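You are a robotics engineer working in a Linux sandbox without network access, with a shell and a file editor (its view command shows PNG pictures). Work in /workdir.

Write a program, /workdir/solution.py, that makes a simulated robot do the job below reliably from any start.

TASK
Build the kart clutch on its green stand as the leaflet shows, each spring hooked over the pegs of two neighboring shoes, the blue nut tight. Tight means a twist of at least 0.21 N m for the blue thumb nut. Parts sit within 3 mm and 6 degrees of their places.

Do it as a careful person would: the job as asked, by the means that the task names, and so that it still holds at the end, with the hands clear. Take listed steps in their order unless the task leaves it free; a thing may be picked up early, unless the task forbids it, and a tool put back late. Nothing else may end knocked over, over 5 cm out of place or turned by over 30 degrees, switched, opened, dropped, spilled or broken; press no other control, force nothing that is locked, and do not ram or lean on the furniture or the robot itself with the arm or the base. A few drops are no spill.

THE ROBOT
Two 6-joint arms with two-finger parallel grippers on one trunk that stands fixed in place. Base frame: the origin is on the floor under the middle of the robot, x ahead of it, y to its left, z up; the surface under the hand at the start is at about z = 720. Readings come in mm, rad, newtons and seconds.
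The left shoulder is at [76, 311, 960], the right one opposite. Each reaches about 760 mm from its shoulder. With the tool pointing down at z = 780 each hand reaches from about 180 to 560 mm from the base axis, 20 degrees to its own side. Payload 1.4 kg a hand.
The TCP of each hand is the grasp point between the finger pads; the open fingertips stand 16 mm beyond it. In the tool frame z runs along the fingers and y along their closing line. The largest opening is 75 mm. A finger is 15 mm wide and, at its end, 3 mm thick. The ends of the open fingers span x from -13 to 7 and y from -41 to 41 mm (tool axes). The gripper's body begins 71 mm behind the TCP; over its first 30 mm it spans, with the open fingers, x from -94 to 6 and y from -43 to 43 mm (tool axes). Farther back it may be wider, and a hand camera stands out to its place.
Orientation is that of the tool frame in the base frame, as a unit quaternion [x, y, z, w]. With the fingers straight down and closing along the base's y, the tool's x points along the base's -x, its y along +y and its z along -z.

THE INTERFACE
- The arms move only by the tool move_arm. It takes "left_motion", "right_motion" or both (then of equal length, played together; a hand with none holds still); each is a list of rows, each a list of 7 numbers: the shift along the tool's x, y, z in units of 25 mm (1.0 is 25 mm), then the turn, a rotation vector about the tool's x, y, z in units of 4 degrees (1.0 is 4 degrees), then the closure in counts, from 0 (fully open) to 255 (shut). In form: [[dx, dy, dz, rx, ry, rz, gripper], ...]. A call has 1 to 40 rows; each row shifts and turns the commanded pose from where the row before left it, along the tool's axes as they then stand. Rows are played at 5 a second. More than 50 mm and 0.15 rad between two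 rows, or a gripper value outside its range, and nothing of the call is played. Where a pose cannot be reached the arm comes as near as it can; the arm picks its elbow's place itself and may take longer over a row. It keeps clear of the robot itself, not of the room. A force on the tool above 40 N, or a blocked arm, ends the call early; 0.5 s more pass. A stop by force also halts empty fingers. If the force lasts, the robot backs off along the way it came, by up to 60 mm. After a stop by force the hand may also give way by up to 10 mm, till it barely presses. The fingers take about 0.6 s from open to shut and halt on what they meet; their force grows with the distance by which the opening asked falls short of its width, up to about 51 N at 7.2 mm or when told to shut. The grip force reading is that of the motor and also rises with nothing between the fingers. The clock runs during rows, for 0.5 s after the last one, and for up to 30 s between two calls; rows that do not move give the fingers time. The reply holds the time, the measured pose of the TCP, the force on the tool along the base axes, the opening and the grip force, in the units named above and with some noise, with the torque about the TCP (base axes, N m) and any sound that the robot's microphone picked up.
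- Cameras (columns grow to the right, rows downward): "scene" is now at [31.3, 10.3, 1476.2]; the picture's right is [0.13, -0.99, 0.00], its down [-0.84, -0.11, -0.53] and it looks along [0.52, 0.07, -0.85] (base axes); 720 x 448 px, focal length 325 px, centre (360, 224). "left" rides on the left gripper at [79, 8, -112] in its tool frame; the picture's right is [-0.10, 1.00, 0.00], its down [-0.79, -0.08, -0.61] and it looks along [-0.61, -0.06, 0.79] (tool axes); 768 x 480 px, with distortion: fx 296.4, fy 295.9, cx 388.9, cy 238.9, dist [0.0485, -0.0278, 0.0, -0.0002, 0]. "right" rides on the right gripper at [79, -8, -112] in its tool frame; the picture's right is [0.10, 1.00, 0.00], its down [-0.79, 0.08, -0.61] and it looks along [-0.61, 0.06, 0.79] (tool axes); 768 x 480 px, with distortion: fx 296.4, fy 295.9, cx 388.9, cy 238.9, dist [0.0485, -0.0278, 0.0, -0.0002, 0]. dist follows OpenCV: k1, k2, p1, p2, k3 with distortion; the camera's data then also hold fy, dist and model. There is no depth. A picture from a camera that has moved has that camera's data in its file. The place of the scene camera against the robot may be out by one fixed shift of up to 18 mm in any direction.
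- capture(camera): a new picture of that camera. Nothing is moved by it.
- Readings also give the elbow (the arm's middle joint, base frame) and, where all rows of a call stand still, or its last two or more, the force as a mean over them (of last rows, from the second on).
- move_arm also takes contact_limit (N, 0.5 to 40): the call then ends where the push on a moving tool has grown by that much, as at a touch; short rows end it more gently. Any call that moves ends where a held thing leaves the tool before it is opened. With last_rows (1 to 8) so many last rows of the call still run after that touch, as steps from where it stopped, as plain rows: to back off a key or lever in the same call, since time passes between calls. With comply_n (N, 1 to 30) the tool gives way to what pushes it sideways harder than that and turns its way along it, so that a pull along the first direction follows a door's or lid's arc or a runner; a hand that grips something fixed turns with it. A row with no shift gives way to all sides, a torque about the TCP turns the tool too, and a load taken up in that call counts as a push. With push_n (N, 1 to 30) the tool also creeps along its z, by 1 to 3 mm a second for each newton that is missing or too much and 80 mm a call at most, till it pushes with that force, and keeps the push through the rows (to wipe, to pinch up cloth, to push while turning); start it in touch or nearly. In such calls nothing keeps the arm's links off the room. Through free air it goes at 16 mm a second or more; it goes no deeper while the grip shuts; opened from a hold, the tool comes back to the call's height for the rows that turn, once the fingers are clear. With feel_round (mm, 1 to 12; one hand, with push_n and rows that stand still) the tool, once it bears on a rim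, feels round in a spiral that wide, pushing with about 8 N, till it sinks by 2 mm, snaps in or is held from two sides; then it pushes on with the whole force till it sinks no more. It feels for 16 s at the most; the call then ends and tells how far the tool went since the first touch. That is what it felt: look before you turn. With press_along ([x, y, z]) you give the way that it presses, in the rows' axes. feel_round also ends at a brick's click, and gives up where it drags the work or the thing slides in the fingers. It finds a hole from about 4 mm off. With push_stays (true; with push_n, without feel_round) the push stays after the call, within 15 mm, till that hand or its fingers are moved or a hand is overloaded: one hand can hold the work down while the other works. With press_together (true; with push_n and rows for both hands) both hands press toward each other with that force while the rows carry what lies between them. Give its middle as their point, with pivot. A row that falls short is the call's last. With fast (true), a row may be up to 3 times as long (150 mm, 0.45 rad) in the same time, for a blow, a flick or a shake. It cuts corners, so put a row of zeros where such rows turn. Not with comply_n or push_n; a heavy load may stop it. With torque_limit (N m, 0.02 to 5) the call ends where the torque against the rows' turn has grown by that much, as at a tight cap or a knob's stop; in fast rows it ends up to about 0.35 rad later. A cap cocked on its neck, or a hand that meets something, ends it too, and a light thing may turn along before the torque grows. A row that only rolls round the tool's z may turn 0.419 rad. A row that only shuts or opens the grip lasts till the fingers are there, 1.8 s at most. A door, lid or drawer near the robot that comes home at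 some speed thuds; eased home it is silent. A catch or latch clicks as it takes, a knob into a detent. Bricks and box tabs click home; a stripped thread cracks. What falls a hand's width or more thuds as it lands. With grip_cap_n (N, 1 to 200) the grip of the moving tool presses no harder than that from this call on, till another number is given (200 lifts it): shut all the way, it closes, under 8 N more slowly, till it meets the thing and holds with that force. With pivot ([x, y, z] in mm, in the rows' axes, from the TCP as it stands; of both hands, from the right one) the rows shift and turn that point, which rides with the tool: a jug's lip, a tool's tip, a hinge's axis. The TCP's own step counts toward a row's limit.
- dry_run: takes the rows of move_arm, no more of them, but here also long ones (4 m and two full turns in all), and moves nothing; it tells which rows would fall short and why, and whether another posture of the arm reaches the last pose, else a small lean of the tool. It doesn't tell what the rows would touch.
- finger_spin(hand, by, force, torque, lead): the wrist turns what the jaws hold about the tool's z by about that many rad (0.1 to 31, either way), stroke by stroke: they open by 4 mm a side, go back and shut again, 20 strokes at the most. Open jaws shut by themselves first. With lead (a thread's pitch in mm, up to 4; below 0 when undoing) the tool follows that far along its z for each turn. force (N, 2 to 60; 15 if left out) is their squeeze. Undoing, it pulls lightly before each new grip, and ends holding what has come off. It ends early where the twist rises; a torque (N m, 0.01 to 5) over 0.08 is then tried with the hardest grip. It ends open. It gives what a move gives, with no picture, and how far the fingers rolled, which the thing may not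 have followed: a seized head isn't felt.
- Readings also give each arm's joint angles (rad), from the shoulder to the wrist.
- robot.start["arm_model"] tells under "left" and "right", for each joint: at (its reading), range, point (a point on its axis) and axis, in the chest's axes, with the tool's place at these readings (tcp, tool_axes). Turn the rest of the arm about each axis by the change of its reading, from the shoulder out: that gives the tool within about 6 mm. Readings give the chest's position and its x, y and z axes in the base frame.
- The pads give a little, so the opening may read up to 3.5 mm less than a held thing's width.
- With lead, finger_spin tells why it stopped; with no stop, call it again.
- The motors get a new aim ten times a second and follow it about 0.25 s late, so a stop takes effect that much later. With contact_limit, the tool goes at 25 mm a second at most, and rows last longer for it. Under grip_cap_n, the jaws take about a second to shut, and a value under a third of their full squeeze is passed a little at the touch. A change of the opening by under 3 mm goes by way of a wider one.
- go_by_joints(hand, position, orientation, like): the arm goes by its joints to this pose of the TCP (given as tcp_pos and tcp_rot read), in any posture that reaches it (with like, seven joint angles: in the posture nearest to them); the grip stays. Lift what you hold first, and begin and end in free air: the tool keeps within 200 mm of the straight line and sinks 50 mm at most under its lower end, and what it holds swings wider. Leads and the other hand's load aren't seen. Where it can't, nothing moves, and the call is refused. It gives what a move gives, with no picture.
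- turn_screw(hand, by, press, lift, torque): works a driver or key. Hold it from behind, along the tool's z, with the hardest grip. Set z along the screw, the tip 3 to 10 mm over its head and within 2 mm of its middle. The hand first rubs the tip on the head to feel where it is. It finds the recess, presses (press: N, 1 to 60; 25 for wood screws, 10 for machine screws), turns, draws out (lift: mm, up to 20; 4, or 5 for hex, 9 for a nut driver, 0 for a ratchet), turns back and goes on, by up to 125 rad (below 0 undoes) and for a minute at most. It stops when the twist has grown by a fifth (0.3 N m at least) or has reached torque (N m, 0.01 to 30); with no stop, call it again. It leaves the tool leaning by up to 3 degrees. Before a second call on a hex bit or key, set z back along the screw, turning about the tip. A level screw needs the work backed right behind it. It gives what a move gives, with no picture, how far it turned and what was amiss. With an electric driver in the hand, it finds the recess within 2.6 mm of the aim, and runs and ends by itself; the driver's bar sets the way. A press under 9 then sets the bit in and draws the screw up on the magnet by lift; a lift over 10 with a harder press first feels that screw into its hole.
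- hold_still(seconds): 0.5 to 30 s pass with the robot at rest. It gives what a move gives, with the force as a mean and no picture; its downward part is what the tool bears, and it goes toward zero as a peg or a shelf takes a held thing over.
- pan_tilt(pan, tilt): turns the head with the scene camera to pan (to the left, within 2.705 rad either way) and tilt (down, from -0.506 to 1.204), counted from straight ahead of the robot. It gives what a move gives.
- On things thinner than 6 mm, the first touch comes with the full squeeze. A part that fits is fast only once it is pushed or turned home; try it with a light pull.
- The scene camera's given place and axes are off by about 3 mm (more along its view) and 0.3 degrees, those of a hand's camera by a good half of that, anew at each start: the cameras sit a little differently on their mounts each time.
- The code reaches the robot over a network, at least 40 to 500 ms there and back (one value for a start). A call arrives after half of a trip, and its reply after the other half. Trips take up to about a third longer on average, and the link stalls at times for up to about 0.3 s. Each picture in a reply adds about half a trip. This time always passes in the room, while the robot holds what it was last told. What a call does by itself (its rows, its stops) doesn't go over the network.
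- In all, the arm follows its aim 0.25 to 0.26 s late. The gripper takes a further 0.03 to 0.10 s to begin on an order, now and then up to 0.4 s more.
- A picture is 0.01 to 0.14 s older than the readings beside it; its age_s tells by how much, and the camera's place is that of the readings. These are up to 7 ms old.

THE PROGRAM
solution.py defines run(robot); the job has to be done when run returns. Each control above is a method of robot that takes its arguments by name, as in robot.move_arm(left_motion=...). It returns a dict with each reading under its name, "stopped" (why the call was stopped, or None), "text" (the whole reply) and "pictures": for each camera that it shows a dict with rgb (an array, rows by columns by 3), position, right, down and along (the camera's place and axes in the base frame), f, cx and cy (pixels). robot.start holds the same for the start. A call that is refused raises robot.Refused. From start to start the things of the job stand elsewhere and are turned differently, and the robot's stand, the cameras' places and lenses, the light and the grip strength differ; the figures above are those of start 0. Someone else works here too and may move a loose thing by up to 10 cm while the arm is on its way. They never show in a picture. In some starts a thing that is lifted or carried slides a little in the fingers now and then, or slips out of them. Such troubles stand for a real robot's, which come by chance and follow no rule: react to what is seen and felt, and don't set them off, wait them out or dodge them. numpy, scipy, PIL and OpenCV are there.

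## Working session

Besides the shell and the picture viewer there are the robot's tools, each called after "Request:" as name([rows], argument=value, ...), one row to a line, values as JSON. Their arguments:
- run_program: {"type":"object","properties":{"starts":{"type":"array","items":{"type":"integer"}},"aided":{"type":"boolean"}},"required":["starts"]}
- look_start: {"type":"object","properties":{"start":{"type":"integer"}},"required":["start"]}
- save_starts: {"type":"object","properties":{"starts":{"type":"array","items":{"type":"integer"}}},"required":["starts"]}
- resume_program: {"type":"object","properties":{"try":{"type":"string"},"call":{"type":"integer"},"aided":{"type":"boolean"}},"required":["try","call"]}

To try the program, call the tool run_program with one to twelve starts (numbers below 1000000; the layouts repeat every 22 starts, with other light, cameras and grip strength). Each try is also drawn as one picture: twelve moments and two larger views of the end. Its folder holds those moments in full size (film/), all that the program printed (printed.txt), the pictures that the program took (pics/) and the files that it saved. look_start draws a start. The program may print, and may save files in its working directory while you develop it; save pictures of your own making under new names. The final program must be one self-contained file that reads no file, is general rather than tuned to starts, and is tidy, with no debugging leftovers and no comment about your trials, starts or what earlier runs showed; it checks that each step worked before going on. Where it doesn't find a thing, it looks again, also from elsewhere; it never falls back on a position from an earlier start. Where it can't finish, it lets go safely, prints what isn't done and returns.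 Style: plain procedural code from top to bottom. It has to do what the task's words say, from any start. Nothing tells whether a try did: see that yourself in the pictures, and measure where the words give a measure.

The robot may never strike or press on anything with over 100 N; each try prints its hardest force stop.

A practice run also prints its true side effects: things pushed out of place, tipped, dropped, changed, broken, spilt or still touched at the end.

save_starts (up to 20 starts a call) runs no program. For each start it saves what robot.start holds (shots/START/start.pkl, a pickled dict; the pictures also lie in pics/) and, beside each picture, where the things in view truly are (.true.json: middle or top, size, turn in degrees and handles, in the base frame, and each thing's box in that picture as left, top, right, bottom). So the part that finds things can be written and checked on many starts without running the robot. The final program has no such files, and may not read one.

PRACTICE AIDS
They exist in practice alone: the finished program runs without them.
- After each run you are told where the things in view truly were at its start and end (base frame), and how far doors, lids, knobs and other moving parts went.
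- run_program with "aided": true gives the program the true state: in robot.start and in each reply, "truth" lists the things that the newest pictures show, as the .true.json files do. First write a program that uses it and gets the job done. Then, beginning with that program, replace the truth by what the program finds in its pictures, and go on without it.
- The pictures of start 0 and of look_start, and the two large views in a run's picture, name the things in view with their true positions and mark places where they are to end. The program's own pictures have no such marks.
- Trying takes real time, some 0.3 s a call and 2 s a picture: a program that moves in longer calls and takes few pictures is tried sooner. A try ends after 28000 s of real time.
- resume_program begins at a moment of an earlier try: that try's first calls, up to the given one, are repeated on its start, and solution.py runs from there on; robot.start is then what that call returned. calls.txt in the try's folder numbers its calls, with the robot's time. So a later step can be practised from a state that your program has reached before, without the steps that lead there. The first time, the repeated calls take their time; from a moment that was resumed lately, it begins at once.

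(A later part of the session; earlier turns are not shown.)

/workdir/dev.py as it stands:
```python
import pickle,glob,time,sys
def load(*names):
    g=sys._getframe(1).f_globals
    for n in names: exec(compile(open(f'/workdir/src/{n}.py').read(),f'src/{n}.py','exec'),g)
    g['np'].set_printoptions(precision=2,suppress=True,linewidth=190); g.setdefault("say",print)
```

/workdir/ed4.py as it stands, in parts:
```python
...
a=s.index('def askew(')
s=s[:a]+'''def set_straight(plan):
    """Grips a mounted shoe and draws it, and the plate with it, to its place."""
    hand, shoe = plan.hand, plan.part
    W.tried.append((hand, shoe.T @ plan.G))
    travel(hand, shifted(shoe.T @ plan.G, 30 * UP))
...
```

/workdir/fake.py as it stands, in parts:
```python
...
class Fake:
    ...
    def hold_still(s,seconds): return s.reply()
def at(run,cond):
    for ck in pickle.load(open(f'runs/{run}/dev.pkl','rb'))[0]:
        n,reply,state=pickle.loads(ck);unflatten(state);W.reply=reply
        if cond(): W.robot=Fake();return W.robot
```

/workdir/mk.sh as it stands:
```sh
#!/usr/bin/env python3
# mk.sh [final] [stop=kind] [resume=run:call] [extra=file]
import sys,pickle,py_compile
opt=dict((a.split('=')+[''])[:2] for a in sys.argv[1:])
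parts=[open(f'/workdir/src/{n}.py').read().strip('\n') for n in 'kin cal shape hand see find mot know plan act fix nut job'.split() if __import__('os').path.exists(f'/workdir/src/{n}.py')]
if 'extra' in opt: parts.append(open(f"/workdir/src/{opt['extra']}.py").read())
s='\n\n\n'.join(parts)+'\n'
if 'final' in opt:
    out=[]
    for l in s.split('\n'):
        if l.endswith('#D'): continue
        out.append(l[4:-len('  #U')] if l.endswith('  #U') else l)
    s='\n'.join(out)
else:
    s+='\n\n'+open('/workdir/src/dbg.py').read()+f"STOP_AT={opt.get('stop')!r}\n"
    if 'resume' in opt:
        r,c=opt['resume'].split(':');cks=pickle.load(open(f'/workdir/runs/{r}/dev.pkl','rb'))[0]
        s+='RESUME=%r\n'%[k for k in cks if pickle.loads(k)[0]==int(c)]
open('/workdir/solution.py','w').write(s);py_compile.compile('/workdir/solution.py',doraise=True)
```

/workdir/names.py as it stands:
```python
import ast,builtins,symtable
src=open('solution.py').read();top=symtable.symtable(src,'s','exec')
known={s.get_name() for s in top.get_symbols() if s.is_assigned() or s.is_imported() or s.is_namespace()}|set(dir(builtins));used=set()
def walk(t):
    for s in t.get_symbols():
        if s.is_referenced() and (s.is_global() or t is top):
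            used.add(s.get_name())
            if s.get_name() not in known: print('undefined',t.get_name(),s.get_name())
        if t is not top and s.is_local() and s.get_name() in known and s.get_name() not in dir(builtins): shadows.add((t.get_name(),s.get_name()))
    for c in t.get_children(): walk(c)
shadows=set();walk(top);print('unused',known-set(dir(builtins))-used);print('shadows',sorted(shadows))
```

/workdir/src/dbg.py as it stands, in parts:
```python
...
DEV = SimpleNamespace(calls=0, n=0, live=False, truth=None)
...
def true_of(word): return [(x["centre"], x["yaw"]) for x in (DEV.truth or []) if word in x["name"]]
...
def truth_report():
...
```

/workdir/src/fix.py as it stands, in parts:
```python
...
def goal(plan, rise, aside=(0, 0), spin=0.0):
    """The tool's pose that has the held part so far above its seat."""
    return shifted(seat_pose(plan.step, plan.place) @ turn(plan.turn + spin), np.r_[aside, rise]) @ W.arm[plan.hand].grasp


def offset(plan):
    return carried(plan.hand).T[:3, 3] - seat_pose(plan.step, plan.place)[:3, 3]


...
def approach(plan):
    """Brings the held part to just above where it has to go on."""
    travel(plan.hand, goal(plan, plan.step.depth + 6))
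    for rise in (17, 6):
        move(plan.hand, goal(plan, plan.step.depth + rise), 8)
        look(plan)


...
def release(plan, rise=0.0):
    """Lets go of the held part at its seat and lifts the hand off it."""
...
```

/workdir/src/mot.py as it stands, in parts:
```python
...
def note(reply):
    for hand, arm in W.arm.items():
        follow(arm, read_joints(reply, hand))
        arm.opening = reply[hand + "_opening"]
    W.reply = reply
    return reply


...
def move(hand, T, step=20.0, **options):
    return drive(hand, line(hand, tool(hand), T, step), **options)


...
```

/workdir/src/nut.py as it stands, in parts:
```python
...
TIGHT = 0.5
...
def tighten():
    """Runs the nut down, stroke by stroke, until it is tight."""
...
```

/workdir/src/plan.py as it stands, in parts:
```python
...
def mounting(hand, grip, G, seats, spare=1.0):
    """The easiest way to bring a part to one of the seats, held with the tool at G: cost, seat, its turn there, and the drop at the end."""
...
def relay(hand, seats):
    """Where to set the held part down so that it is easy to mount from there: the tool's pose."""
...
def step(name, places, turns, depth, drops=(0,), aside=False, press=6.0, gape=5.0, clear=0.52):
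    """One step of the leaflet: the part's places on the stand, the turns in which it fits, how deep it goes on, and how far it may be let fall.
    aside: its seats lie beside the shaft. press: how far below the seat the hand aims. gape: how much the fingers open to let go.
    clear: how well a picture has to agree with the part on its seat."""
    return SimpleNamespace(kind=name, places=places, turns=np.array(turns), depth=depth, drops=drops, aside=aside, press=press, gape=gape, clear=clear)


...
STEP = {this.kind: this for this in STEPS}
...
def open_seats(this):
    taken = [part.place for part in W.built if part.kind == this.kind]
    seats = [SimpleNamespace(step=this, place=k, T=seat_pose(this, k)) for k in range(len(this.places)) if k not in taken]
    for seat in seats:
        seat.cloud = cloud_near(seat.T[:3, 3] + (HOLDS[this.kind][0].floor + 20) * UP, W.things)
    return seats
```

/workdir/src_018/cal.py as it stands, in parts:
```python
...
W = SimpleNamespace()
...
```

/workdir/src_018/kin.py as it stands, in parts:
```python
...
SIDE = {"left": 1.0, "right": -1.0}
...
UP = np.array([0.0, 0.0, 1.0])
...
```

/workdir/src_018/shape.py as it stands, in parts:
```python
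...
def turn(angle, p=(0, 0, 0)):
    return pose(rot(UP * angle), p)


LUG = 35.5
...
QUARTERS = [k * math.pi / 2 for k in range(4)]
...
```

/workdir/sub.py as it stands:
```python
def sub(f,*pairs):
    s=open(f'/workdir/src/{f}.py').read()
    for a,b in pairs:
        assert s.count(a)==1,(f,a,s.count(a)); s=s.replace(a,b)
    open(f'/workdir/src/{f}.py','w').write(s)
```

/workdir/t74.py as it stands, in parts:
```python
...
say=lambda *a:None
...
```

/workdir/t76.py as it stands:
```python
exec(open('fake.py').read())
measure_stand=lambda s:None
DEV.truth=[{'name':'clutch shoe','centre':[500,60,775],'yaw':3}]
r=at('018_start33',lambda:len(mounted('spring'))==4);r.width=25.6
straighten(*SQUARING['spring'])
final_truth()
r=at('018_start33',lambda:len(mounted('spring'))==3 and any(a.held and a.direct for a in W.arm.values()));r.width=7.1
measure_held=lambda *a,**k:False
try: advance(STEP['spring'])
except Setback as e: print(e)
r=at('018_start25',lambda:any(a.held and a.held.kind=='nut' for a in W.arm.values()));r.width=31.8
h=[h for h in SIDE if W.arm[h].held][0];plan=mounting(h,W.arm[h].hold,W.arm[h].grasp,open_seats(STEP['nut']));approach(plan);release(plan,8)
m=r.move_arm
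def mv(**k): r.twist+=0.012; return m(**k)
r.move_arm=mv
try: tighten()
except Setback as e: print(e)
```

```bash
cd /workdir && echo 'MODES = {611: 0, 573: 0.3, 424: 0.22, 366: 0.3}' >> src/e9.py && ./mk.sh extra=e9 && python3 names.py | head -2 && cat > t78.py <<'E'
exec(open('fake.py').read())
import json
t=json.load(open('shots/3/pics/000_scene.true.json'));DEV.first_truth=t if isinstance(t,list) else t['things']
r=at('018_start25',lambda:True);truth_report()
measure_stand=lambda s:None
r=at('018_start25',lambda:any(a.held and a.held.kind=='nut' for a in W.arm.values()));r.width=31.8
DEV.truth=[{'name':'drive plate','centre':[460,50,767],'yaw':3},{'name':'clutch shoe','centre':[495,50,775],'yaw':3}]
truth_report()
h=[h for h in SIDE if W.arm[h].held][0]
print(relay(h,open_seats(STEP['nut']))[:3,3])
exec(open('src/e9.py').read())
plan=mounting(h,W.arm[h].hold,W.arm[h].grasp,open_seats(STEP['nut']));approach(plan);release(plan,8)
try: tighten()
except Setback as e: print(e)
E
python3 t78.py 2>&1 | cut -c1-200 | (head -8; echo ...; tail -3)
```

```text
undefined restore RESUME
unused {'os', 'tiles', 'ConvexHull', 'glob', 'STOP_AT', 'unsnap', 'restore', 'width', 'sounds'}
1344 frame turn -0.3 16
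1344 TRUTH plate (-0 0 47) y93; shoe r35 a0 z55 y3
[448.76 295.29 743.22]
   6   held 0.11 [-0.13  0.11 -2.59] [ 0.01  1.   -0.  ] least 0.40 
   7   held 0.11 [-0.15  0.15 -2.76] [ 0.01  0.97 -0.  ] least 0.40 
  10 tighten left 12.000000000000002 -239.99999999999997 119.99999999999999
  16   before 0 ([('spacer', []), ('plate', [3]), ('bush', []), ('washer', []), ('nut', [])], [])
  17   turn 0.025 went 0.028 twist 0.10 31.8 []
...
 477   turn 2.094 went 2.095 twist 0.10 31.8 []
 477   after ([('spacer', []), ('plate', [3]), ('bush', []), ('washer', []), ('nut', [])], [])
the nut is not tight on its seat
```

Request:
run_program(starts=[25,26,27,29], aided=true)

```text
start 25: the program ran to its end; ended at 1008 s after 448 calls; force stops 0; side effects: none; picture: runs/020_start25/film.png
truly, at the start (base frame, mm): black spacer middle [611.0, 70.0, 724.0], turned -165.0 degrees; drive plate middle [314.0, 142.0, 729.0], turned 76.0 degrees; clutch shoe middle [645.0, -327.0, 732.0], turned -7.0 degrees; brass weight middle [591.0, -392.0, 732.0], turned -136.0 degrees; red spring middle [362.0, -288.0, 735.0], turned -91.0 degrees; clutch shoe middle [617.0, -153.0, 732.0], turned 160.0 degrees; brass weight middle [567.0, -98.0, 732.0], turned 19.0 degrees; red spring middle [412.0, -288.0, 735.0], turned -91.0 degrees; clutch shoe middle [510.0, 191.0, 732.0], turned -9.0 degrees; brass weight middle [501.0, -404.0, 732.0], turned 50.0 degrees; red spring middle [462.0, -289.0, 735.0], turned -91.0 degrees; clutch shoe middle [353.0, -155.0, 732.0], turned -51.0 degrees; brass weight middle [446.0, -131.0, 732.0], turned -17.0 degrees; red spring middle [512.0, -290.0, 735.0], turned -91.0 degrees; bronze bush middle [376.0, 351.0, 740.0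], turned 49.0 degrees; gold grease guard middle [469.0, 475.0, 725.0], turned -69.0 degrees
truly, at the end (base frame, mm): drive plate middle [460.0, 50.0, 767.0], turned -98.0 degrees; clutch shoe middle [645.0, -327.0, 732.0], turned -7.0 degrees; brass weight middle [591.0, -392.0, 732.0], turned -136.0 degrees; red spring middle [362.0, -288.0, 735.0], turned -91.0 degrees; clutch shoe middle [617.0, -153.0, 732.0], turned 160.0 degrees; brass weight middle [567.0, -98.0, 732.0], turned 19.0 degrees; red spring middle [412.0, -288.0, 735.0], turned -91.0 degrees; clutch shoe middle [510.0, 191.0, 732.0], turned -9.0 degrees; brass weight middle [501.0, -404.0, 732.0], turned 50.0 degrees; red spring middle [462.0, -289.0, 735.0], turned -91.0 degrees; clutch shoe middle [353.0, -155.0, 732.0], turned -51.0 degrees; red spring middle [512.0, -290.0, 735.0], turned -91.0 degrees; bronze bush middle [460.0, 50.0, 795.0], turned 6.0 degrees; gold grease guard middle [469.0, 475.0, 725.0], turned -69.0 degrees; clutch drum middle [562.0, 304.0, 745.0], turned -95.0 degrees; thrust washer middle [459.0, 50.0, 816.0], turned -95.0 degrees
The clutch is built and the nut is tight.

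start 26: the program ran to its end; ended at 825 s after 350 calls; force stops 0; side effects: none; picture: runs/020_start26/film.png
truly, at the start (base frame, mm): black spacer middle [573.0, 43.0, 724.0], turned 1.0 degrees; drive plate middle [375.0, 152.0, 729.0], turned -64.0 degrees; clutch shoe middle [580.0, -25.0, 732.0], turned -88.0 degrees; brass weight middle [368.0, -237.0, 732.0], turned -79.0 degrees; red spring middle [462.0, -350.0, 735.0], turned -120.0 degrees; clutch shoe middle [324.0, 8.0, 732.0], turned -42.0 degrees; brass weight middle [658.0, -220.0, 732.0], turned 114.0 degrees; red spring middle [505.0, -375.0, 735.0], turned -120.0 degrees; clutch shoe middle [296.0, -120.0, 732.0], turned -56.0 degrees; brass weight middle [366.0, -294.0, 732.0], turned 54.0 degrees; red spring middle [548.0, -400.0, 735.0], turned -120.0 degrees; clutch shoe middle [650.0, -132.0, 732.0], turned -81.0 degrees; brass weight middle [389.0, -116.0, 732.0], turned 3.0 degrees; red spring middle [592.0, -425.0, 735.0], turned -120.0 degrees; bronze bush middle [399.0, 282.0, 740.0], turned -67.0 degrees; gold grease guard middle [510.0, 358.0, 725.0], turned -49.0 degrees
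truly, at the end (base frame, mm): drive plate middle [460.0, 0.0, 767.0], turned -91.0 degrees; clutch shoe middle [580.0, -25.0, 732.0], turned -88.0 degrees; brass weight middle [368.0, -237.0, 732.0], turned -79.0 degrees; red spring middle [462.0, -350.0, 735.0], turned -120.0 degrees; clutch shoe middle [324.0, 8.0, 732.0], turned -42.0 degrees; brass weight middle [658.0, -220.0, 732.0], turned 114.0 degrees; red spring middle [505.0, -375.0, 735.0], turned -120.0 degrees; clutch shoe middle [296.0, -120.0, 732.0], turned -56.0 degrees; brass weight middle [366.0, -294.0, 732.0], turned 54.0 degrees; red spring middle [548.0, -400.0, 735.0], turned -120.0 degrees; clutch shoe middle [650.0, -132.0, 732.0], turned -81.0 degrees; brass weight middle [389.0, -116.0, 732.0], turned 3.0 degrees; red spring middle [592.0, -425.0, 735.0], turned -120.0 degrees; bronze bush middle [460.0, 0.0, 795.0], turned -99.0 degrees; gold grease guard middle [510.0, 358.0, 725.0], turned -49.0 degrees; clutch drum middle [602.0, 184.0, 745.0], turned 28.0 degrees
The clutch is built and the nut is tight.

start 27: the program ran to its end; ended at 830 s after 365 calls; force stops 0; side effects: none; picture: runs/020_start27/film.png
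truly, at the start (base frame, mm): black spacer middle [424.0, 318.0, 724.0], turned -102.0 degrees; drive plate middle [295.0, 137.0, 729.0], turned -157.0 degrees; clutch shoe middle [442.0, -108.0, 732.0], turned 66.0 degrees; brass weight middle [616.0, -152.0, 732.0], turned -26.0 degrees; red spring middle [415.0, -295.0, 735.0], turned -90.0 degrees; clutch shoe middle [435.0, -446.0, 732.0], turned 164.0 degrees; brass weight middle [706.0, -368.0, 732.0], turned -20.0 degrees; red spring middle [465.0, -295.0, 735.0], turned -90.0 degrees; clutch shoe middle [580.0, -98.0, 732.0], turned 109.0 degrees; brass weight middle [619.0, -21.0, 732.0], turned 38.0 degrees; red spring middle [515.0, -295.0, 735.0], turned -90.0 degrees; clutch shoe middle [246.0, -241.0, 732.0], turned -148.0 degrees; brass weight middle [376.0, -119.0, 732.0], turned 139.0 degrees; red spring middle [565.0, -295.0, 735.0], turned -90.0 degrees; bronze bush middle [545.0, 1.0, 740.0], turned 87.0 degrees; gold grease guard middle [267.0, 340.0, 725.0], turned -109.0 degrees
truly, at the end (base frame, mm): drive plate middle [460.0, 50.0, 767.0], turned -89.0 degrees; clutch shoe middle [442.0, -108.0, 732.0], turned 66.0 degrees; brass weight middle [616.0, -152.0, 732.0], turned -26.0 degrees; red spring middle [415.0, -295.0, 735.0], turned -90.0 degrees; clutch shoe middle [435.0, -446.0, 732.0], turned 164.0 degrees; brass weight middle [706.0, -368.0, 732.0], turned -20.0 degrees; red spring middle [465.0, -295.0, 735.0], turned -90.0 degrees; clutch shoe middle [580.0, -98.0, 732.0], turned 109.0 degrees; brass weight middle [619.0, -21.0, 732.0], turned 38.0 degrees; red spring middle [515.0, -295.0, 735.0], turned -90.0 degrees; clutch shoe middle [246.0, -241.0, 732.0], turned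 -148.0 degrees; brass weight middle [376.0, -119.0, 732.0], turned 139.0 degrees; red spring middle [565.0, -295.0, 735.0], turned -90.0 degrees; bronze bush middle [460.0, 50.0, 795.0], turned 101.0 degrees; gold grease guard middle [267.0, 340.0, 725.0], turned -109.0 degrees; clutch drum middle [610.0, 178.0, 745.0], turned -137.0 degrees
The clutch is built and the nut is tight.

start 29: the program ran to its end; ended at 792 s after 328 calls; force stops 0; side effects: none; picture: runs/020_start29/film.png
truly, at the start (base frame, mm): black spacer middle [366.0, 376.0, 724.0], turned 78.0 degrees; drive plate middle [516.0, -73.0, 729.0], turned -6.0 degrees; clutch shoe middle [638.0, -199.0, 732.0], turned -68.0 degrees; brass weight middle [703.0, -37.0, 732.0], turned 66.0 degrees; red spring middle [406.0, -250.0, 735.0], turned -90.0 degrees; clutch shoe middle [358.0, -135.0, 732.0], turned -169.0 degrees; red spring middle [456.0, -251.0, 735.0], turned -90.0 degrees; clutch shoe middle [470.0, -407.0, 732.0], turned 54.0 degrees; brass weight middle [521.0, -159.0, 732.0], turned 39.0 degrees; red spring middle [506.0, -251.0, 735.0], turned -90.0 degrees; clutch shoe middle [551.0, 119.0, 732.0], turned -174.0 degrees; brass weight middle [440.0, -70.0, 732.0], turned -28.0 degrees; red spring middle [556.0, -251.0, 735.0], turned -90.0 degrees; bronze bush middle [352.0, 63.0, 740.0], turned -113.0 degrees; gold grease guard middle [437.0, 273.0, 725.0], turned -60.0 degrees; clutch drum middle [648.0, 84.0, 745.0], turned -12.0 degrees
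truly, at the end (base frame, mm): drive plate middle [460.0, 100.0, 767.0], turned -91.0 degrees; clutch shoe middle [638.0, -199.0, 732.0], turned -68.0 degrees; red spring middle [406.0, -250.0, 735.0], turned -90.0 degrees; clutch shoe middle [358.0, -135.0, 732.0], turned -169.0 degrees; red spring middle [456.0, -251.0, 735.0], turned -90.0 degrees; clutch shoe middle [470.0, -407.0, 732.0], turned 54.0 degrees; red spring middle [506.0, -251.0, 735.0], turned -90.0 degrees; clutch shoe middle [551.0, 119.0, 732.0], turned -174.0 degrees; brass weight middle [440.0, -70.0, 732.0], turned -28.0 degrees; red spring middle [556.0, -251.0, 735.0], turned -90.0 degrees; bronze bush middle [460.0, 100.0, 795.0], turned -84.0 degrees; gold grease guard middle [509.0, 320.0, 725.0], turned -62.0 degrees; clutch drum middle [648.0, 84.0, 745.0], turned -12.0 degrees; thrust washer middle [460.0, 101.0, 816.0], turned -63.0 degrees; blue thumb nut middle [460.0, 100.0, 826.0], turned 21.0 degrees
The clutch is built and the nut is tight.
```

```bash
cd /workdir; for r in 25 26 27 29; do echo == $r; grep -E "before|after|quick|still|STOP|SETB|frame turn" runs/020_start$r/log.txt | sed "s/[(']//g; s/)//g; s/\[\]/-/g" | cut -c1-210 | awk '{a[NR]=$0} END{for(i=1;i<=NR;i++) if(i<=2||i>NR-16) print a[i]}'; done; python3 lg.py 020_start25,020_start26,020_start27,020_start29 | cut -c1-150 | grep -v STOP
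```

```text
== 25
 266 frame turn -0.3 16
 490   before 0 [spacer, [-165.0], plate, [-91.0], bush, [19.0], washer, [-61.0], nut, [152.0]], [834.0]
 745   before 0 [spacer, [-165.0], plate, [-91.0], bush, [19.0], washer, [-61.0], nut, [38.0]], [829.0]
 757   after [spacer, [-165.0], plate, [-91.0], bush, [19.0], washer, [-61.0], nut, [-80.0]], [829.0]
 770   before 0 [spacer, [-165.0], plate, [-91.0], bush, [19.0], washer, [-61.0], nut, [-80.0]], [829.0]
 782   after [spacer, [-165.0], plate, [-91.0], bush, [19.0], washer, [-61.0], nut, [162.0]], [828.0]
 795   before 0 [spacer, [-165.0], plate, [-91.0], bush, [19.0], washer, [-61.0], nut, [163.0]], [828.0]
 807   after [spacer, [-165.0], plate, [-91.0], bush, [19.0], washer, [-61.0], nut, [44.0]], [828.0]
 819   before 0 [spacer, [-165.0], plate, [-91.0], bush, [19.0], washer, [-61.0], nut, [44.0]], [828.0]
 831   after [spacer, [-165.0], plate, [-91.0], bush, [19.0], washer, [-61.0], nut, [-75.0]], [827.0]
 844   before 0 [spacer, [-165.0], plate, [-91.0], bush, [19.0], washer, [-61.0], nut, [-75.0]], [827.0]
 856   after [spacer, [-165.0], plate, [-91.0], bush, [19.0], washer, [-61.0], nut, [166.0]], [827.0]
 869   before 0 [spacer, [-165.0], plate, [-91.0], bush, [19.0], washer, [-61.0], nut, [166.0]], [827.0]
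 881   after [spacer, [-165.0], plate, [-91.0], bush, [19.0], washer, [-61.0], nut, [46.0]], [826.0]
 893   before 0 [spacer, [-165.0], plate, [-91.0], bush, [19.0], washer, [-61.0], nut, -], -
 905   after [spacer, [-165.0], plate, [-91.0], bush, [19.0], washer, [-62.0], nut, -], -
 918   before 0 [spacer, [-165.0], plate, [-91.0], bush, [19.0], washer, [-62.0], nut, [-73.0]], [826.0]
 976   after [spacer, [-170.0], plate, [-98.0], bush, [6.0], washer, [-95.0], nut, [173.0]], [825.0]
== 26
 226 frame turn -1.2 16
 441   before 0.3 [spacer, [-15.0], plate, [-90.0], bush, [-98.0], washer, [-76.0], nut, [-32.0]], [834.0]
 690   before 0.3 [spacer, [-15.0], plate, [-90.0], bush, [-98.0], washer, [-76.0], nut, [-149.0]], [828.0]
 698   quick True went 2.08 [-0.18, 0.27, 0.15] 29.9 [spacer, [-15.0], plate, [-90.0], bush, [-98.0], washer, [-76.0], nut, [92.0]], [827.0]
 710   before 0.3 [spacer, [-15.0], plate, [-90.0], bush, [-98.0], washer, [-76.0], nut, [91.0]], [827.0]
 718   quick True went 2.08 [-0.18, 0.15, 0.15] 30.2 [spacer, [-15.0], plate, [-90.0], bush, [-98.0], washer, [-76.0], nut, [-28.0]], [827.0]
 730   before 0.3 [spacer, [-15.0], plate, [-90.0], bush, [-98.0], washer, [-76.0], nut, [-29.0]], [827.0]
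 738   quick True went 2.09 [0.01, 0.07, 0.14] 29.8 [spacer, [-15.0], plate, [-90.0], bush, [-98.0], washer, [-76.0], nut, [-149.0]], [826.0]
 750   before 0.3 [spacer, [-15.0], plate, [-90.0], bush, [-98.0], washer, [-76.0], nut, [-149.0]], [826.0]
 756   quick True went 2.07 [-0.13, 0.15, 0.21] 29.8 [spacer, [-15.0], plate, [-90.0], bush, [-99.0], washer, [-76.0], nut, [92.0]], [826.0]
 768   before 0.3 [spacer, [-15.0], plate, [-90.0], bush, [-99.0], washer, [-77.0], nut, [92.0]], [826.0]
 772 STOP right stopped in row 9 right hand: the torque grew by the amount asked; the commanded pose is now the measured one ["right joints allow a turn about the tools z of: [2.443, -1.571]", stopped in row 9 
 772   quick False went 0.79 [-0.01, -0.08, -0.24] 30.1 [spacer, [-16.0], plate, [-91.0], bush, [-100.0], washer, [-79.0], nut, [47.0]], [826.0]
 773   still [0.19, 0.11, -0.12] [spacer, [-16.0], plate, [-91.0], bush, [-100.0], washer, [-79.0], nut, [47.0]], [826.0]
 783   before 0.3 [spacer, [-16.0], plate, [-91.0], bush, [-100.0], washer, [-79.0], nut, [47.0]], [826.0]
 784 STOP right stopped in row 4 right hand: the torque grew by the amount asked; the commanded pose is now the measured one ["right joints allow a turn about the tools z of: [3.316, -0.873]", stopped in row 4 
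 784   quick False went 0.10 [0.33, -0.1, -0.33] 30.5 [spacer, [-16.0], plate, [-91.0], bush, [-100.0], washer, [-79.0], nut, [41.0]], [826.0]
 786   still [-0.07, 0.4, -0.13] [spacer, [-16.0], plate, [-91.0], bush, [-100.0], washer, [-78.0], nut, [42.0]], [826.0]
== 27
 170 frame turn -0.8 16
 383   before 0.22 [spacer, [-132.0], plate, [-89.0], bush, [102.0], washer, -, nut, -], -
 740   before 0.22 [spacer, [-132.0], plate, [-89.0], bush, [102.0], washer, -, nut, -], -
 748   quick True went 1.55 [-0.03, -0.02, 0.12] 30.0 [spacer, [-132.0], plate, [-89.0], bush, [102.0], washer, -, nut, -], -
 759   before 0.22 [spacer, [-132.0], plate, [-89.0], bush, [102.0], washer, -, nut, -], -
 764   quick True went 1.55 [-0.02, -0.14, 0.22] 30.0 [spacer, [-132.0], plate, [-89.0], bush, [101.0], washer, -, nut, -], -
 775   before 0.22 [spacer, [-132.0], plate, [-89.0], bush, [101.0], washer, -, nut, -], -
 777 STOP left stopped in row 5 left hand: the torque grew by the amount asked; the commanded pose is now the measured one ["left joints allow a turn about the tools z of: [2.618, -1.396]", stopped in row 5 lef
 777   quick False went 0.30 [0.19, -0.09, -0.16] 30.1 [spacer, [-132.0], plate, [-89.0], bush, [101.0], washer, -, nut, -], -
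 778   still [0.03, 0.02, -0.13] [spacer, [-132.0], plate, [-89.0], bush, [101.0], washer, -, nut, -], -
 787   before 0.22 [spacer, [-132.0], plate, [-89.0], bush, [101.0], washer, -, nut, -], -
 788 STOP left stopped in row 3 left hand: the torque grew by the amount asked; the commanded pose is now the measured one ["left joints allow a turn about the tools z of: [2.967, -1.222]", stopped in row 3 lef
 788   quick False went 0.02 [0.18, -0.04, -0.1] 30.9 [spacer, [-132.0], plate, [-89.0], bush, [101.0], washer, -, nut, -], -
 790   still [-0.17, -0.08, -0.11] [spacer, [-132.0], plate, [-89.0], bush, [101.0], washer, -, nut, -], -
 798   before 0.22 [spacer, [-132.0], plate, [-89.0], bush, [101.0], washer, -, nut, -], -
 799 STOP left stopped in row 3 left hand: the torque grew by the amount asked; the commanded pose is now the measured one ["left joints allow a turn about the tools z of: [2.967, -1.222]", stopped in row 3 lef
 799   quick False went 0.04 [0.22, 0.03, -0.28] 30.8 [spacer, [-132.0], plate, [-89.0], bush, [101.0], washer, -, nut, -], -
 800   still [0.15, 0.04, -0.22] [spacer, [-132.0], plate, [-89.0], bush, [101.0], washer, -, nut, -], -
== 29
 159 frame turn 0.1 16
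 414   before 0.3 [spacer, [33.0], plate, [-90.0], bush, [-83.0], washer, -, nut, -], -
 663   before 0.3 [spacer, [33.0], plate, [-90.0], bush, [-83.0], washer, -, nut, -], -
 669   quick True went 2.08 [0.01, 0.21, 0.14] 30.7 [spacer, [33.0], plate, [-90.0], bush, [-83.0], washer, -, nut, -], -
 681   before 0.3 [spacer, [33.0], plate, [-90.0], bush, [-83.0], washer, -, nut, -], -
 689   quick True went 2.08 [0.03, 0.1, 0.12] 30.9 [spacer, [33.0], plate, [-90.0], bush, [-83.0], washer, -, nut, -], -
 701   before 0.3 [spacer, [33.0], plate, [-90.0], bush, [-83.0], washer, -, nut, -], -
 708   quick True went 2.09 [0.02, -0.13, 0.09] 30.6 [spacer, [33.0], plate, [-90.0], bush, [-83.0], washer, -, nut, -], -
 720   before 0.3 [spacer, [33.0], plate, [-90.0], bush, [-83.0], washer, -, nut, -], -
 728   quick True went 2.08 [0.06, 0.04, 0.18] 30.6 [spacer, [33.0], plate, [-90.0], bush, [-83.0], washer, -, nut, -], -
 740   before 0.3 [spacer, [33.0], plate, [-90.0], bush, [-83.0], washer, -, nut, -], -
 745 STOP left stopped in row 12 left hand: the torque grew by the amount asked; the commanded pose is now the measured one ["left joints allow a turn about the tools z of: [1.92, -2.269]", stopped in row 12 le
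 745   quick False went 1.08 [0.16, -0.11, -0.18] 30.5 [spacer, [32.0], plate, [-92.0], bush, [-85.0], washer, -, nut, -], -
 747   still [0.09, -0.01, -0.13] [spacer, [32.0], plate, [-91.0], bush, [-85.0], washer, -, nut, -], -
 757   before 0.3 [spacer, [32.0], plate, [-91.0], bush, [-85.0], washer, -, nut, -], -
 759 STOP left stopped in row 4 left hand: the torque grew by the amount asked; the commanded pose is now the measured one ["left joints allow a turn about the tools z of: [2.793, -1.222]", stopped in row 4 lef
 759   quick False went 0.24 [0.14, 0.03, -0.34] 30.5 [spacer, [32.0], plate, [-92.0], bush, [-85.0], washer, -, nut, -], -
 761   still [0.13, 0.13, -0.17] [spacer, [32.0], plate, [-92.0], bush, [-85.0], washer, -, nut, -], -
== 020_start25

132 spacer l29.6 t36 g(2.0,0.9,-1.0) h0.71(-0.9,-0.1,0.2) M0 p12 z0.6 S0.69(-0.8,0.1,-0.2)
279 plate l27.2 t0 g(1.0,0.4,-0.6) h0.61(0.1,-0.2,0.3) M0 p1 z-0.3 S0.72(-0.0,0.2,0.1)
320 bush l24.7 t12 g(0.7,-0.5,2.0) h0.91(0.0,-0.1,-0.1) M0 p3 z-0.6 S0.69(-0.8,0.2,-0.3)
378 washer r29.4 t24 g(-0.4,-1.5,0.3) h0.69(0.3,0.1,0.0) M0 p1 z0.3 S0.73(-0.0,-0.7,-0.1)
422 nut l31.8 t12 g(1.5,-0.2,0.1) h0.79(0.1,-0.2,-0.2) M0
     448 strokes -300.0 119.99999999999999 S0.84(-0.0,-0.1,0.0)
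== 020_start26

130 spacer l29.6 t36 g(1.9,-0.1,-0.4) h0.75(1.8,0.0,0.1) M0 p10 z0.5 S0.74(-0.6,0.2,-0.1)
238 plate l27.2 t12 g(0.3,0.2,-0.4) h0.60(-0.0,-0.0,-0.0) M0 p2 z-0.4 S0.64(-0.1,0.2,0.4)
282 bush l24.7 t12 g(0.0,-3.1,0.5) h0.92(-0.2,-0.0,-0.2) M0 p2 z-0.9 S0.69(-0.5,0.5,-0.5)
325 washer r29.4 t12 g(-0.4,-0.7,0.5) h0.76(0.1,0.1,-0.1) M0 p1 z0.9 S0.61(0.1,-0.2,0.1) S0.62(-0.2,0.1,0.2)
371 nut l31.8 t24 g(0.7,0.7,1.9) h0.77(1.8,-0.1,0.1) M0
     393 strokes -225.0 119.99999999999999
== 020_start27

125 spacer l29.6 t12 g(0.1,0.1,-0.3) h0.66(-0.0,0.3,0.1) M0 p2 z0.8 S0.65(-1.0,-0.1,-0.4)
180 plate l27.2 t12 g(-0.2,-0.1,-0.1) h0.66(-0.2,-0.1,0.1) M0 p1 z-0.2 S0.67(-0.3,0.1,0.4)
217 bush r24.7 t36 g(-0.6,-2.6,-0.5) h0.86(1.1,0.2,-0.1) M0 p3 z-0.9 S0.69(0.2,0.0,0.4)
279 washer r29.4 t24 g(0.7,0.7,0.5) h0.71(0.4,0.1,-0.1) M0 p1 z-0.2 S0.55(0.0,-0.1,0.2) S0.70(0.3,-0.0,0.4)
331 nut l31.8 t12 g(0.0,0.3,0.0) h0.84(0.1,-0.1,-0.1) M0
     346 strokes -270.0 90.0
== 020_start29

122 spacer l29.6 t12 g(-0.3,-1.1,-0.4) h0.68(-0.1,-0.1,0.2) M0 p1 z1.5 S0.60(-0.6,0.3,-0.3)
177 plate r27.2 t24 g(2.6,-0.4,0.0) h0.65(0.1,0.3,-0.2) relay
207 plate l27.2 t0 g(1.2,0.3,-0.4) h0.60(-0.5,0.1,0.3) M0 p3 z-0.0 S0.72(-0.1,0.2,0.3)
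270 bush l24.7 t12 g(1.5,1.8,1.8) h0.89(-0.3,-0.2,0.2) M0 p1 z-0.4 S0.70(-0.8,0.2,-0.5)
306 washer r29.4 t36 g(1.4,0.2,1.7) h0.68(0.2,0.2,-0.1) M0 p1 z-0.4 S0.74(0.0,0.1,0.7)
350 nut l31.8 t12 g(0.3,0.6,0.8) h0.82(0.1,-0.0,-0.1) M0
     374 strokes -255.00000000000003 119.99999999999999
```

```bash
cd /workdir && awk '$1>=893' runs/020_start25/log.txt | grep " turn " | awk '{printf "%s:%s(%s) ", $1,$5,$7}'; echo; for r in 25 26 27 29; do echo == $r; grep -E "nip|stroke \[" runs/018_start$r/log.txt | tail -22 | awk '{ if($2=="nip") printf "%s(%s)%s ", $5,$7,$NF; else printf "\nSTROKE %s\n",$5}'; echo; done; grep -E "peck" runs/020_start25/log.txt | head -12 | cut -c1-100; grep -E "peck" runs/020_start26/log.txt | head -10 | cut -c1-100
```

```text
896:0.488(0.14) 898:0.988(0.08) 901:1.489(0.13) 903:1.979(0.13) 905:2.075(0.14) 920:0.477(0.24) 922:0.790(0.26) 925:1.065(0.34) 926:1.181(0.34) 928:1.300(0.37) 930:1.359(0.36) 932:1.432(0.38) 934:1.474(0.40) 935:1.506(0.41) 937:1.529(0.31) 939:1.561(0.40) 940:1.588(0.39) 942:1.615(0.45) 944:1.637(0.45) 946:1.662(0.44) 948:1.684(0.46) 949:1.708(0.43) 951:1.735(0.51) 954:1.764(0.40) 956:1.784(0.47) 957:1.809(0.50) 959:1.833(0.49) 961:1.857(0.54) 964:1.885(0.46) 966:1.906(0.51) 968:1.932(0.43) 970:1.953(0.51) 973:1.981(0.50) 975:2.004(0.52) 
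== 25
0.123(0.47)159.0)] 0.138(0.48)159.0)] 0.148(0.42)158.0)] 0.159(0.48)157.0)] 0.169(0.51)157.0)] 0.185(0.43)156.0)] 
STROKE 0.2]
0.003(0.35)156.0)] 0.009(0.38)156.0)] 0.017(0.39)155.0)] 0.026(0.46)155.0)] 0.039(0.50)154.0)] 0.049(0.48)154.0)] 0.066(0.39)153.0)] 0.075(0.41)153.0)] 0.086(0.43)153.0)] 0.096(0.49)152.0)] 0.108(0.49)152.0)] 0.117(0.45)151.0)] 0.127(0.46)151.0)] 0.139(0.48)150.0)] 0.153(0.52)150.0)] 
== 26
0.167(0.42)-46.0)] 0.178(0.44)-46.0)] 0.193(0.42)-47.0)] 0.203(0.40)-47.0)] 
STROKE 0.1]
0.013(0.41)-48.0)] 0.020(0.45)-48.0)] 0.030(0.38)-49.0)] 0.044(0.40)-49.0)] 0.057(0.45)-50.0)] 0.065(0.42)-51.0)] 0.074(0.52)-51.0)] 0.091(0.46)-52.0)] 0.104(0.50)-52.0)] 0.118(0.44)-53.0)] 0.127(0.42)-53.0)] 0.131(0.38)-54.0)] 0.144(0.51)-54.0)] 0.158(0.42)-55.0)] 0.165(0.39)-55.0)] 0.174(0.46)-56.0)] 0.191(0.52)-56.0)] 
== 27
0.046(0.40)-16.0)] 0.057(0.43)-16.0)] 0.069(0.45)-17.0)] 0.078(0.44)-17.0)] 0.091(0.46)-18.0)] 0.101(0.43)-18.0)] 0.115(0.50)-19.0)] 0.126(0.46)-20.0)] 0.137(0.46)-20.0)] 0.150(0.49)-21.0)] 0.162(0.47)-21.0)] 0.175(0.55)-22.0)] 0.189(0.47)-23.0)] 
STROKE -0.1]
0.001(0.34)-23.0)] 0.004(0.35)-23.0)] 0.011(0.40)-23.0)] 0.018(0.44)-24.0)] 0.028(0.46)-24.0)] 0.041(0.50)-25.0)] 0.051(0.47)-25.0)] 0.061(0.52)-26.0)] 
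== 29
0.119(0.37)-24.0)] 0.130(0.47)-24.0)] 0.143(0.44)-25.0)] 0.155(0.45)-25.0)] 0.167(0.41)-25.0)] 0.177(0.45)-26.0)] 0.189(0.46)-26.0)] 
STROKE -0.09]
0.002(0.30)-26.0)] 0.006(0.35)-27.0)] 0.014(0.47)-27.0)] 0.024(0.49)-27.0)] 0.037(0.47)-28.0)] 0.048(0.51)-29.0)] 0.060(0.38)-29.0)] 0.069(0.46)-30.0)] 0.080(0.44)-30.0)] 0.091(0.47)-31.0)] 0.102(0.50)-31.0)] 0.113(0.50)-32.0)] 0.124(0.45)-32.0)] 0.137(0.51)-33.0)] 
 173   peck [0. 0.] [-0.89  1.    5.08] [-0.88  0.75 -4.2 ]
 180   peck [ 3.6 -2.4] [ 2.65 -1.87  5.55] [ 2.86 -2.24  0.28]
 189   peck [ 1.8 -1.2] [ 2.94 -1.77  5.86] [ 3.14 -1.66  0.39]
 196   peck [ 1.2 -0.9] [ 0.85 -0.29  4.17] [ 3.16 -1.88  0.24]
 204   peck [ 0.9 -0.6] [ 1.19 -0.71  5.52] [ 3.19 -1.68  0.53]
 212   peck [ 0.6 -0.3] [ 0.52 -0.4   5.35] [ 3.   -1.93  0.22]
 219   peck [ 0.3 -0.3] [-0.13  0.02  4.86] [ 3.03 -1.7   0.23]
 226   peck [ 0.9 -0.6] [ 0.47 -0.44  4.48] [ 3.17 -2.02  0.36]
 234   peck [ 0.9 -0.6] [ 0.34 -0.51  4.74] [ 2.69 -1.71  0.21]
 242   peck [ 0.9 -0.6] [ 1.39 -0.49  7.08] [ 2.63 -1.78  0.27]
 249   peck [ 0.6 -0.6] [ 2.06 -0.97  5.17] [ 2.7  -1.97  0.13]
 257   peck [-2.1  1.5] [-1.55  0.93  5.36] [-1.67  1.55 -9.83]
 154   peck [0. 0.] [1.91 1.97 7.55] [3.75 0.38 0.31]
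 161   peck [-0.3  0.3] [1.31 0.53 5.56] [ 2.91 -1.62  0.49]
 168   peck [-0.3  0.3] [1.17 0.31 5.77] [ 2.6  -1.04  0.41]
 175   peck [-0.3  0.3] [-0.24 -0.23  3.5 ] [ 2.23 -2.04  0.56]
 182   peck [-0.3  0.3] [-1.03  1.06  5.64] [-0.77  0.66 -0.77]
 189   peck [ 0.3 -0.3] [ 1.6  -1.47  5.03] [ 2.64 -2.04  0.2 ]
 197   peck [ 0.3 -0.3] [ 0.02 -0.06  6.33] [ 2.91 -1.63  0.27]
 204   peck [ 0.3 -0.3] [-0.41  0.54  4.51] [-0.03  0.16 -0.35]
 211   peck [ 0.6 -0.9] [-0.21 -0.06  3.97] [ 2.67 -2.99 -0.11]
 218   peck [-1.8  2.1] [-2.21  2.03  4.52] [-0.49  0.81 -9.11]
```

```bash
cd /workdir && cat > ed8.py <<'E'
from sub import sub
sub('nut',('''    """Turns the gripped nut on, in steps that shrink as the level of its twist rises. Returns that level, and whether the nut is tight."""''',
'''    """Turns the gripped nut on, in steps that shrink as the level of its twist rises. Returns that level, and whether the nut is tight.
    The steps are few, because the parts beneath creep round for as long as the twist lasts."""'''),
("np.clip(2 * (0.4 - level), 0.025, 0.5)","np.clip(2.2 * (TIGHT - level), 0.12, 0.72)"),
("level = max(twist, level - 0.03)","level = max(twist, level - 0.1)"),
('''W.arm[hand].opening, true_of("nut"))''','''W.arm[hand].opening, true_of("nut"), true_of("plate"))'''),
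('''        if twist > TIGHT and note(W.robot.hold_still(seconds=0.5))[hand + "_wrist_torque"][2] > TIGHT - 0.05:''',
'''        if twist > TIGHT and note(W.robot.hold_still(seconds=0.5))[hand + "_wrist_torque"][2] > TIGHT - 0.08:'''),
("level, tight = 0.4, False","level, tight = TIGHT, False"))
sub('plan',('''STEPS = [
''','''# Tightening the nut drags the plate a little clockwise, so it is set as much the other way.
SPOKES = np.array(QUARTERS) + math.radians(1.2)
STEPS = [
'''),
('''step("plate", [turn(0, (0, 0, 38))]''','''step("plate", [turn(SPOKES[0], (0, 0, 38))]'''),
('''(LUG, 0, 43)) for a in QUARTERS]''','''(LUG, 0, 43)) for a in SPOKES]'''),
('''POCKET[1], 43)) for a in QUARTERS]''','''POCKET[1], 43)) for a in SPOKES]'''),
('''(38.2, 0, 59)) for a in QUARTERS]''','''(38.2, 0, 59)) for a in SPOKES]'''),
("gape=20, clear=0.61","gape=20, clear=0.56"))
sub('fix',('''        move(hand, goal(plan, max(depth - 11, -plan.step.press), aside), 3, free=False)
        after = offset(plan)
        say("  peck", aside, before - depth * UP, after - depth * UP)  #D
        if after[2] < max(depth - 5.5, 1.3):
            return True
''','''        for push in (11, 15):
            move(hand, goal(plan, max(depth - push, -plan.step.press), aside), 3, free=False)
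            after = offset(plan)
            say("  peck", aside, before - depth * UP, after - depth * UP)  #D
            if after[2] < max(depth - 5.5, 1.3):
                return True
            if after[2] > depth - 2.5:
                break
'''))
E
python3 ed8.py && ./mk.sh && python3 names.py | head -1 && python3 t76.py 2>&1 | cut -c1-160 | (head -12; echo ...; tail -5) && timeout 500 python3 t74.py 2>&1 | tail -24 | cut -c1-200
```

```text
undefined restore RESUME
   6 straighten [1.42 1.41 1.14 1.02] (3, 'right', 36.0, np.float64(1.9280046923478258))
  25   down [ 7.34 -1.04  5.02]
  29   down [-5.34  6.39 -6.72]
  34   down [-2.92  3.98 -4.55]
  38   down [-1.15  1.57 -2.32]
  38   grip 25.6 25.6 0 [-1.15  1.57 -2.32]
  41   drawn 0.0 1.7 [-3.66 -1.81 -0.13]
  42   drawn -2.1 3.1 [-4.59 -3.23 -6.81]
  44   drawn -5.9 -5.3 [-4.93  5.16 -0.32]
  47   drawn 6.3 6.2 [ 6.34 -6.1  19.91]
  51   drawn -7.5 -6.8 [-6.02  6.72 -0.36]
  54   drawn 8.2 8.2 [ 6.36 -8.03 19.85]
...
  66   seated 0.03 [-0.73 -1.01 -0.04] tilt 1.3
  66   raised 0.03 [ 0.01  0.09 10.46]
  70   seated 0.02 [-0.58  0.03  0.01] tilt 0.3
  70   raised 0.07 [-0.53  0.11 10.41]
the nut is not tight on its seat
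0 16 
1 16 
2 16 
3 16 
4 16 
5 16 
6 16 
7 16 
8 16 shoe(631,-45) c5 t45 w3
9 16 
10 16 spring(601,-314) c5 t24 w46
11 16 
12 16 
13 16 spring(596,-252) c5 t24 w46
14 16 shoe(761,-312) c8 t57 w3
15 16 
16 16 shoe(682,-82) c5 t51 w3; spring(610,-246) c6 t24 w46
17 16 shoe(673,-238) c5 t36 w3; spring(577,-378) c5 t24 w46; spring(626,-387) c6 t36 w46
18 16 
19 16 shoe(611,24) c5 t36 w3
```

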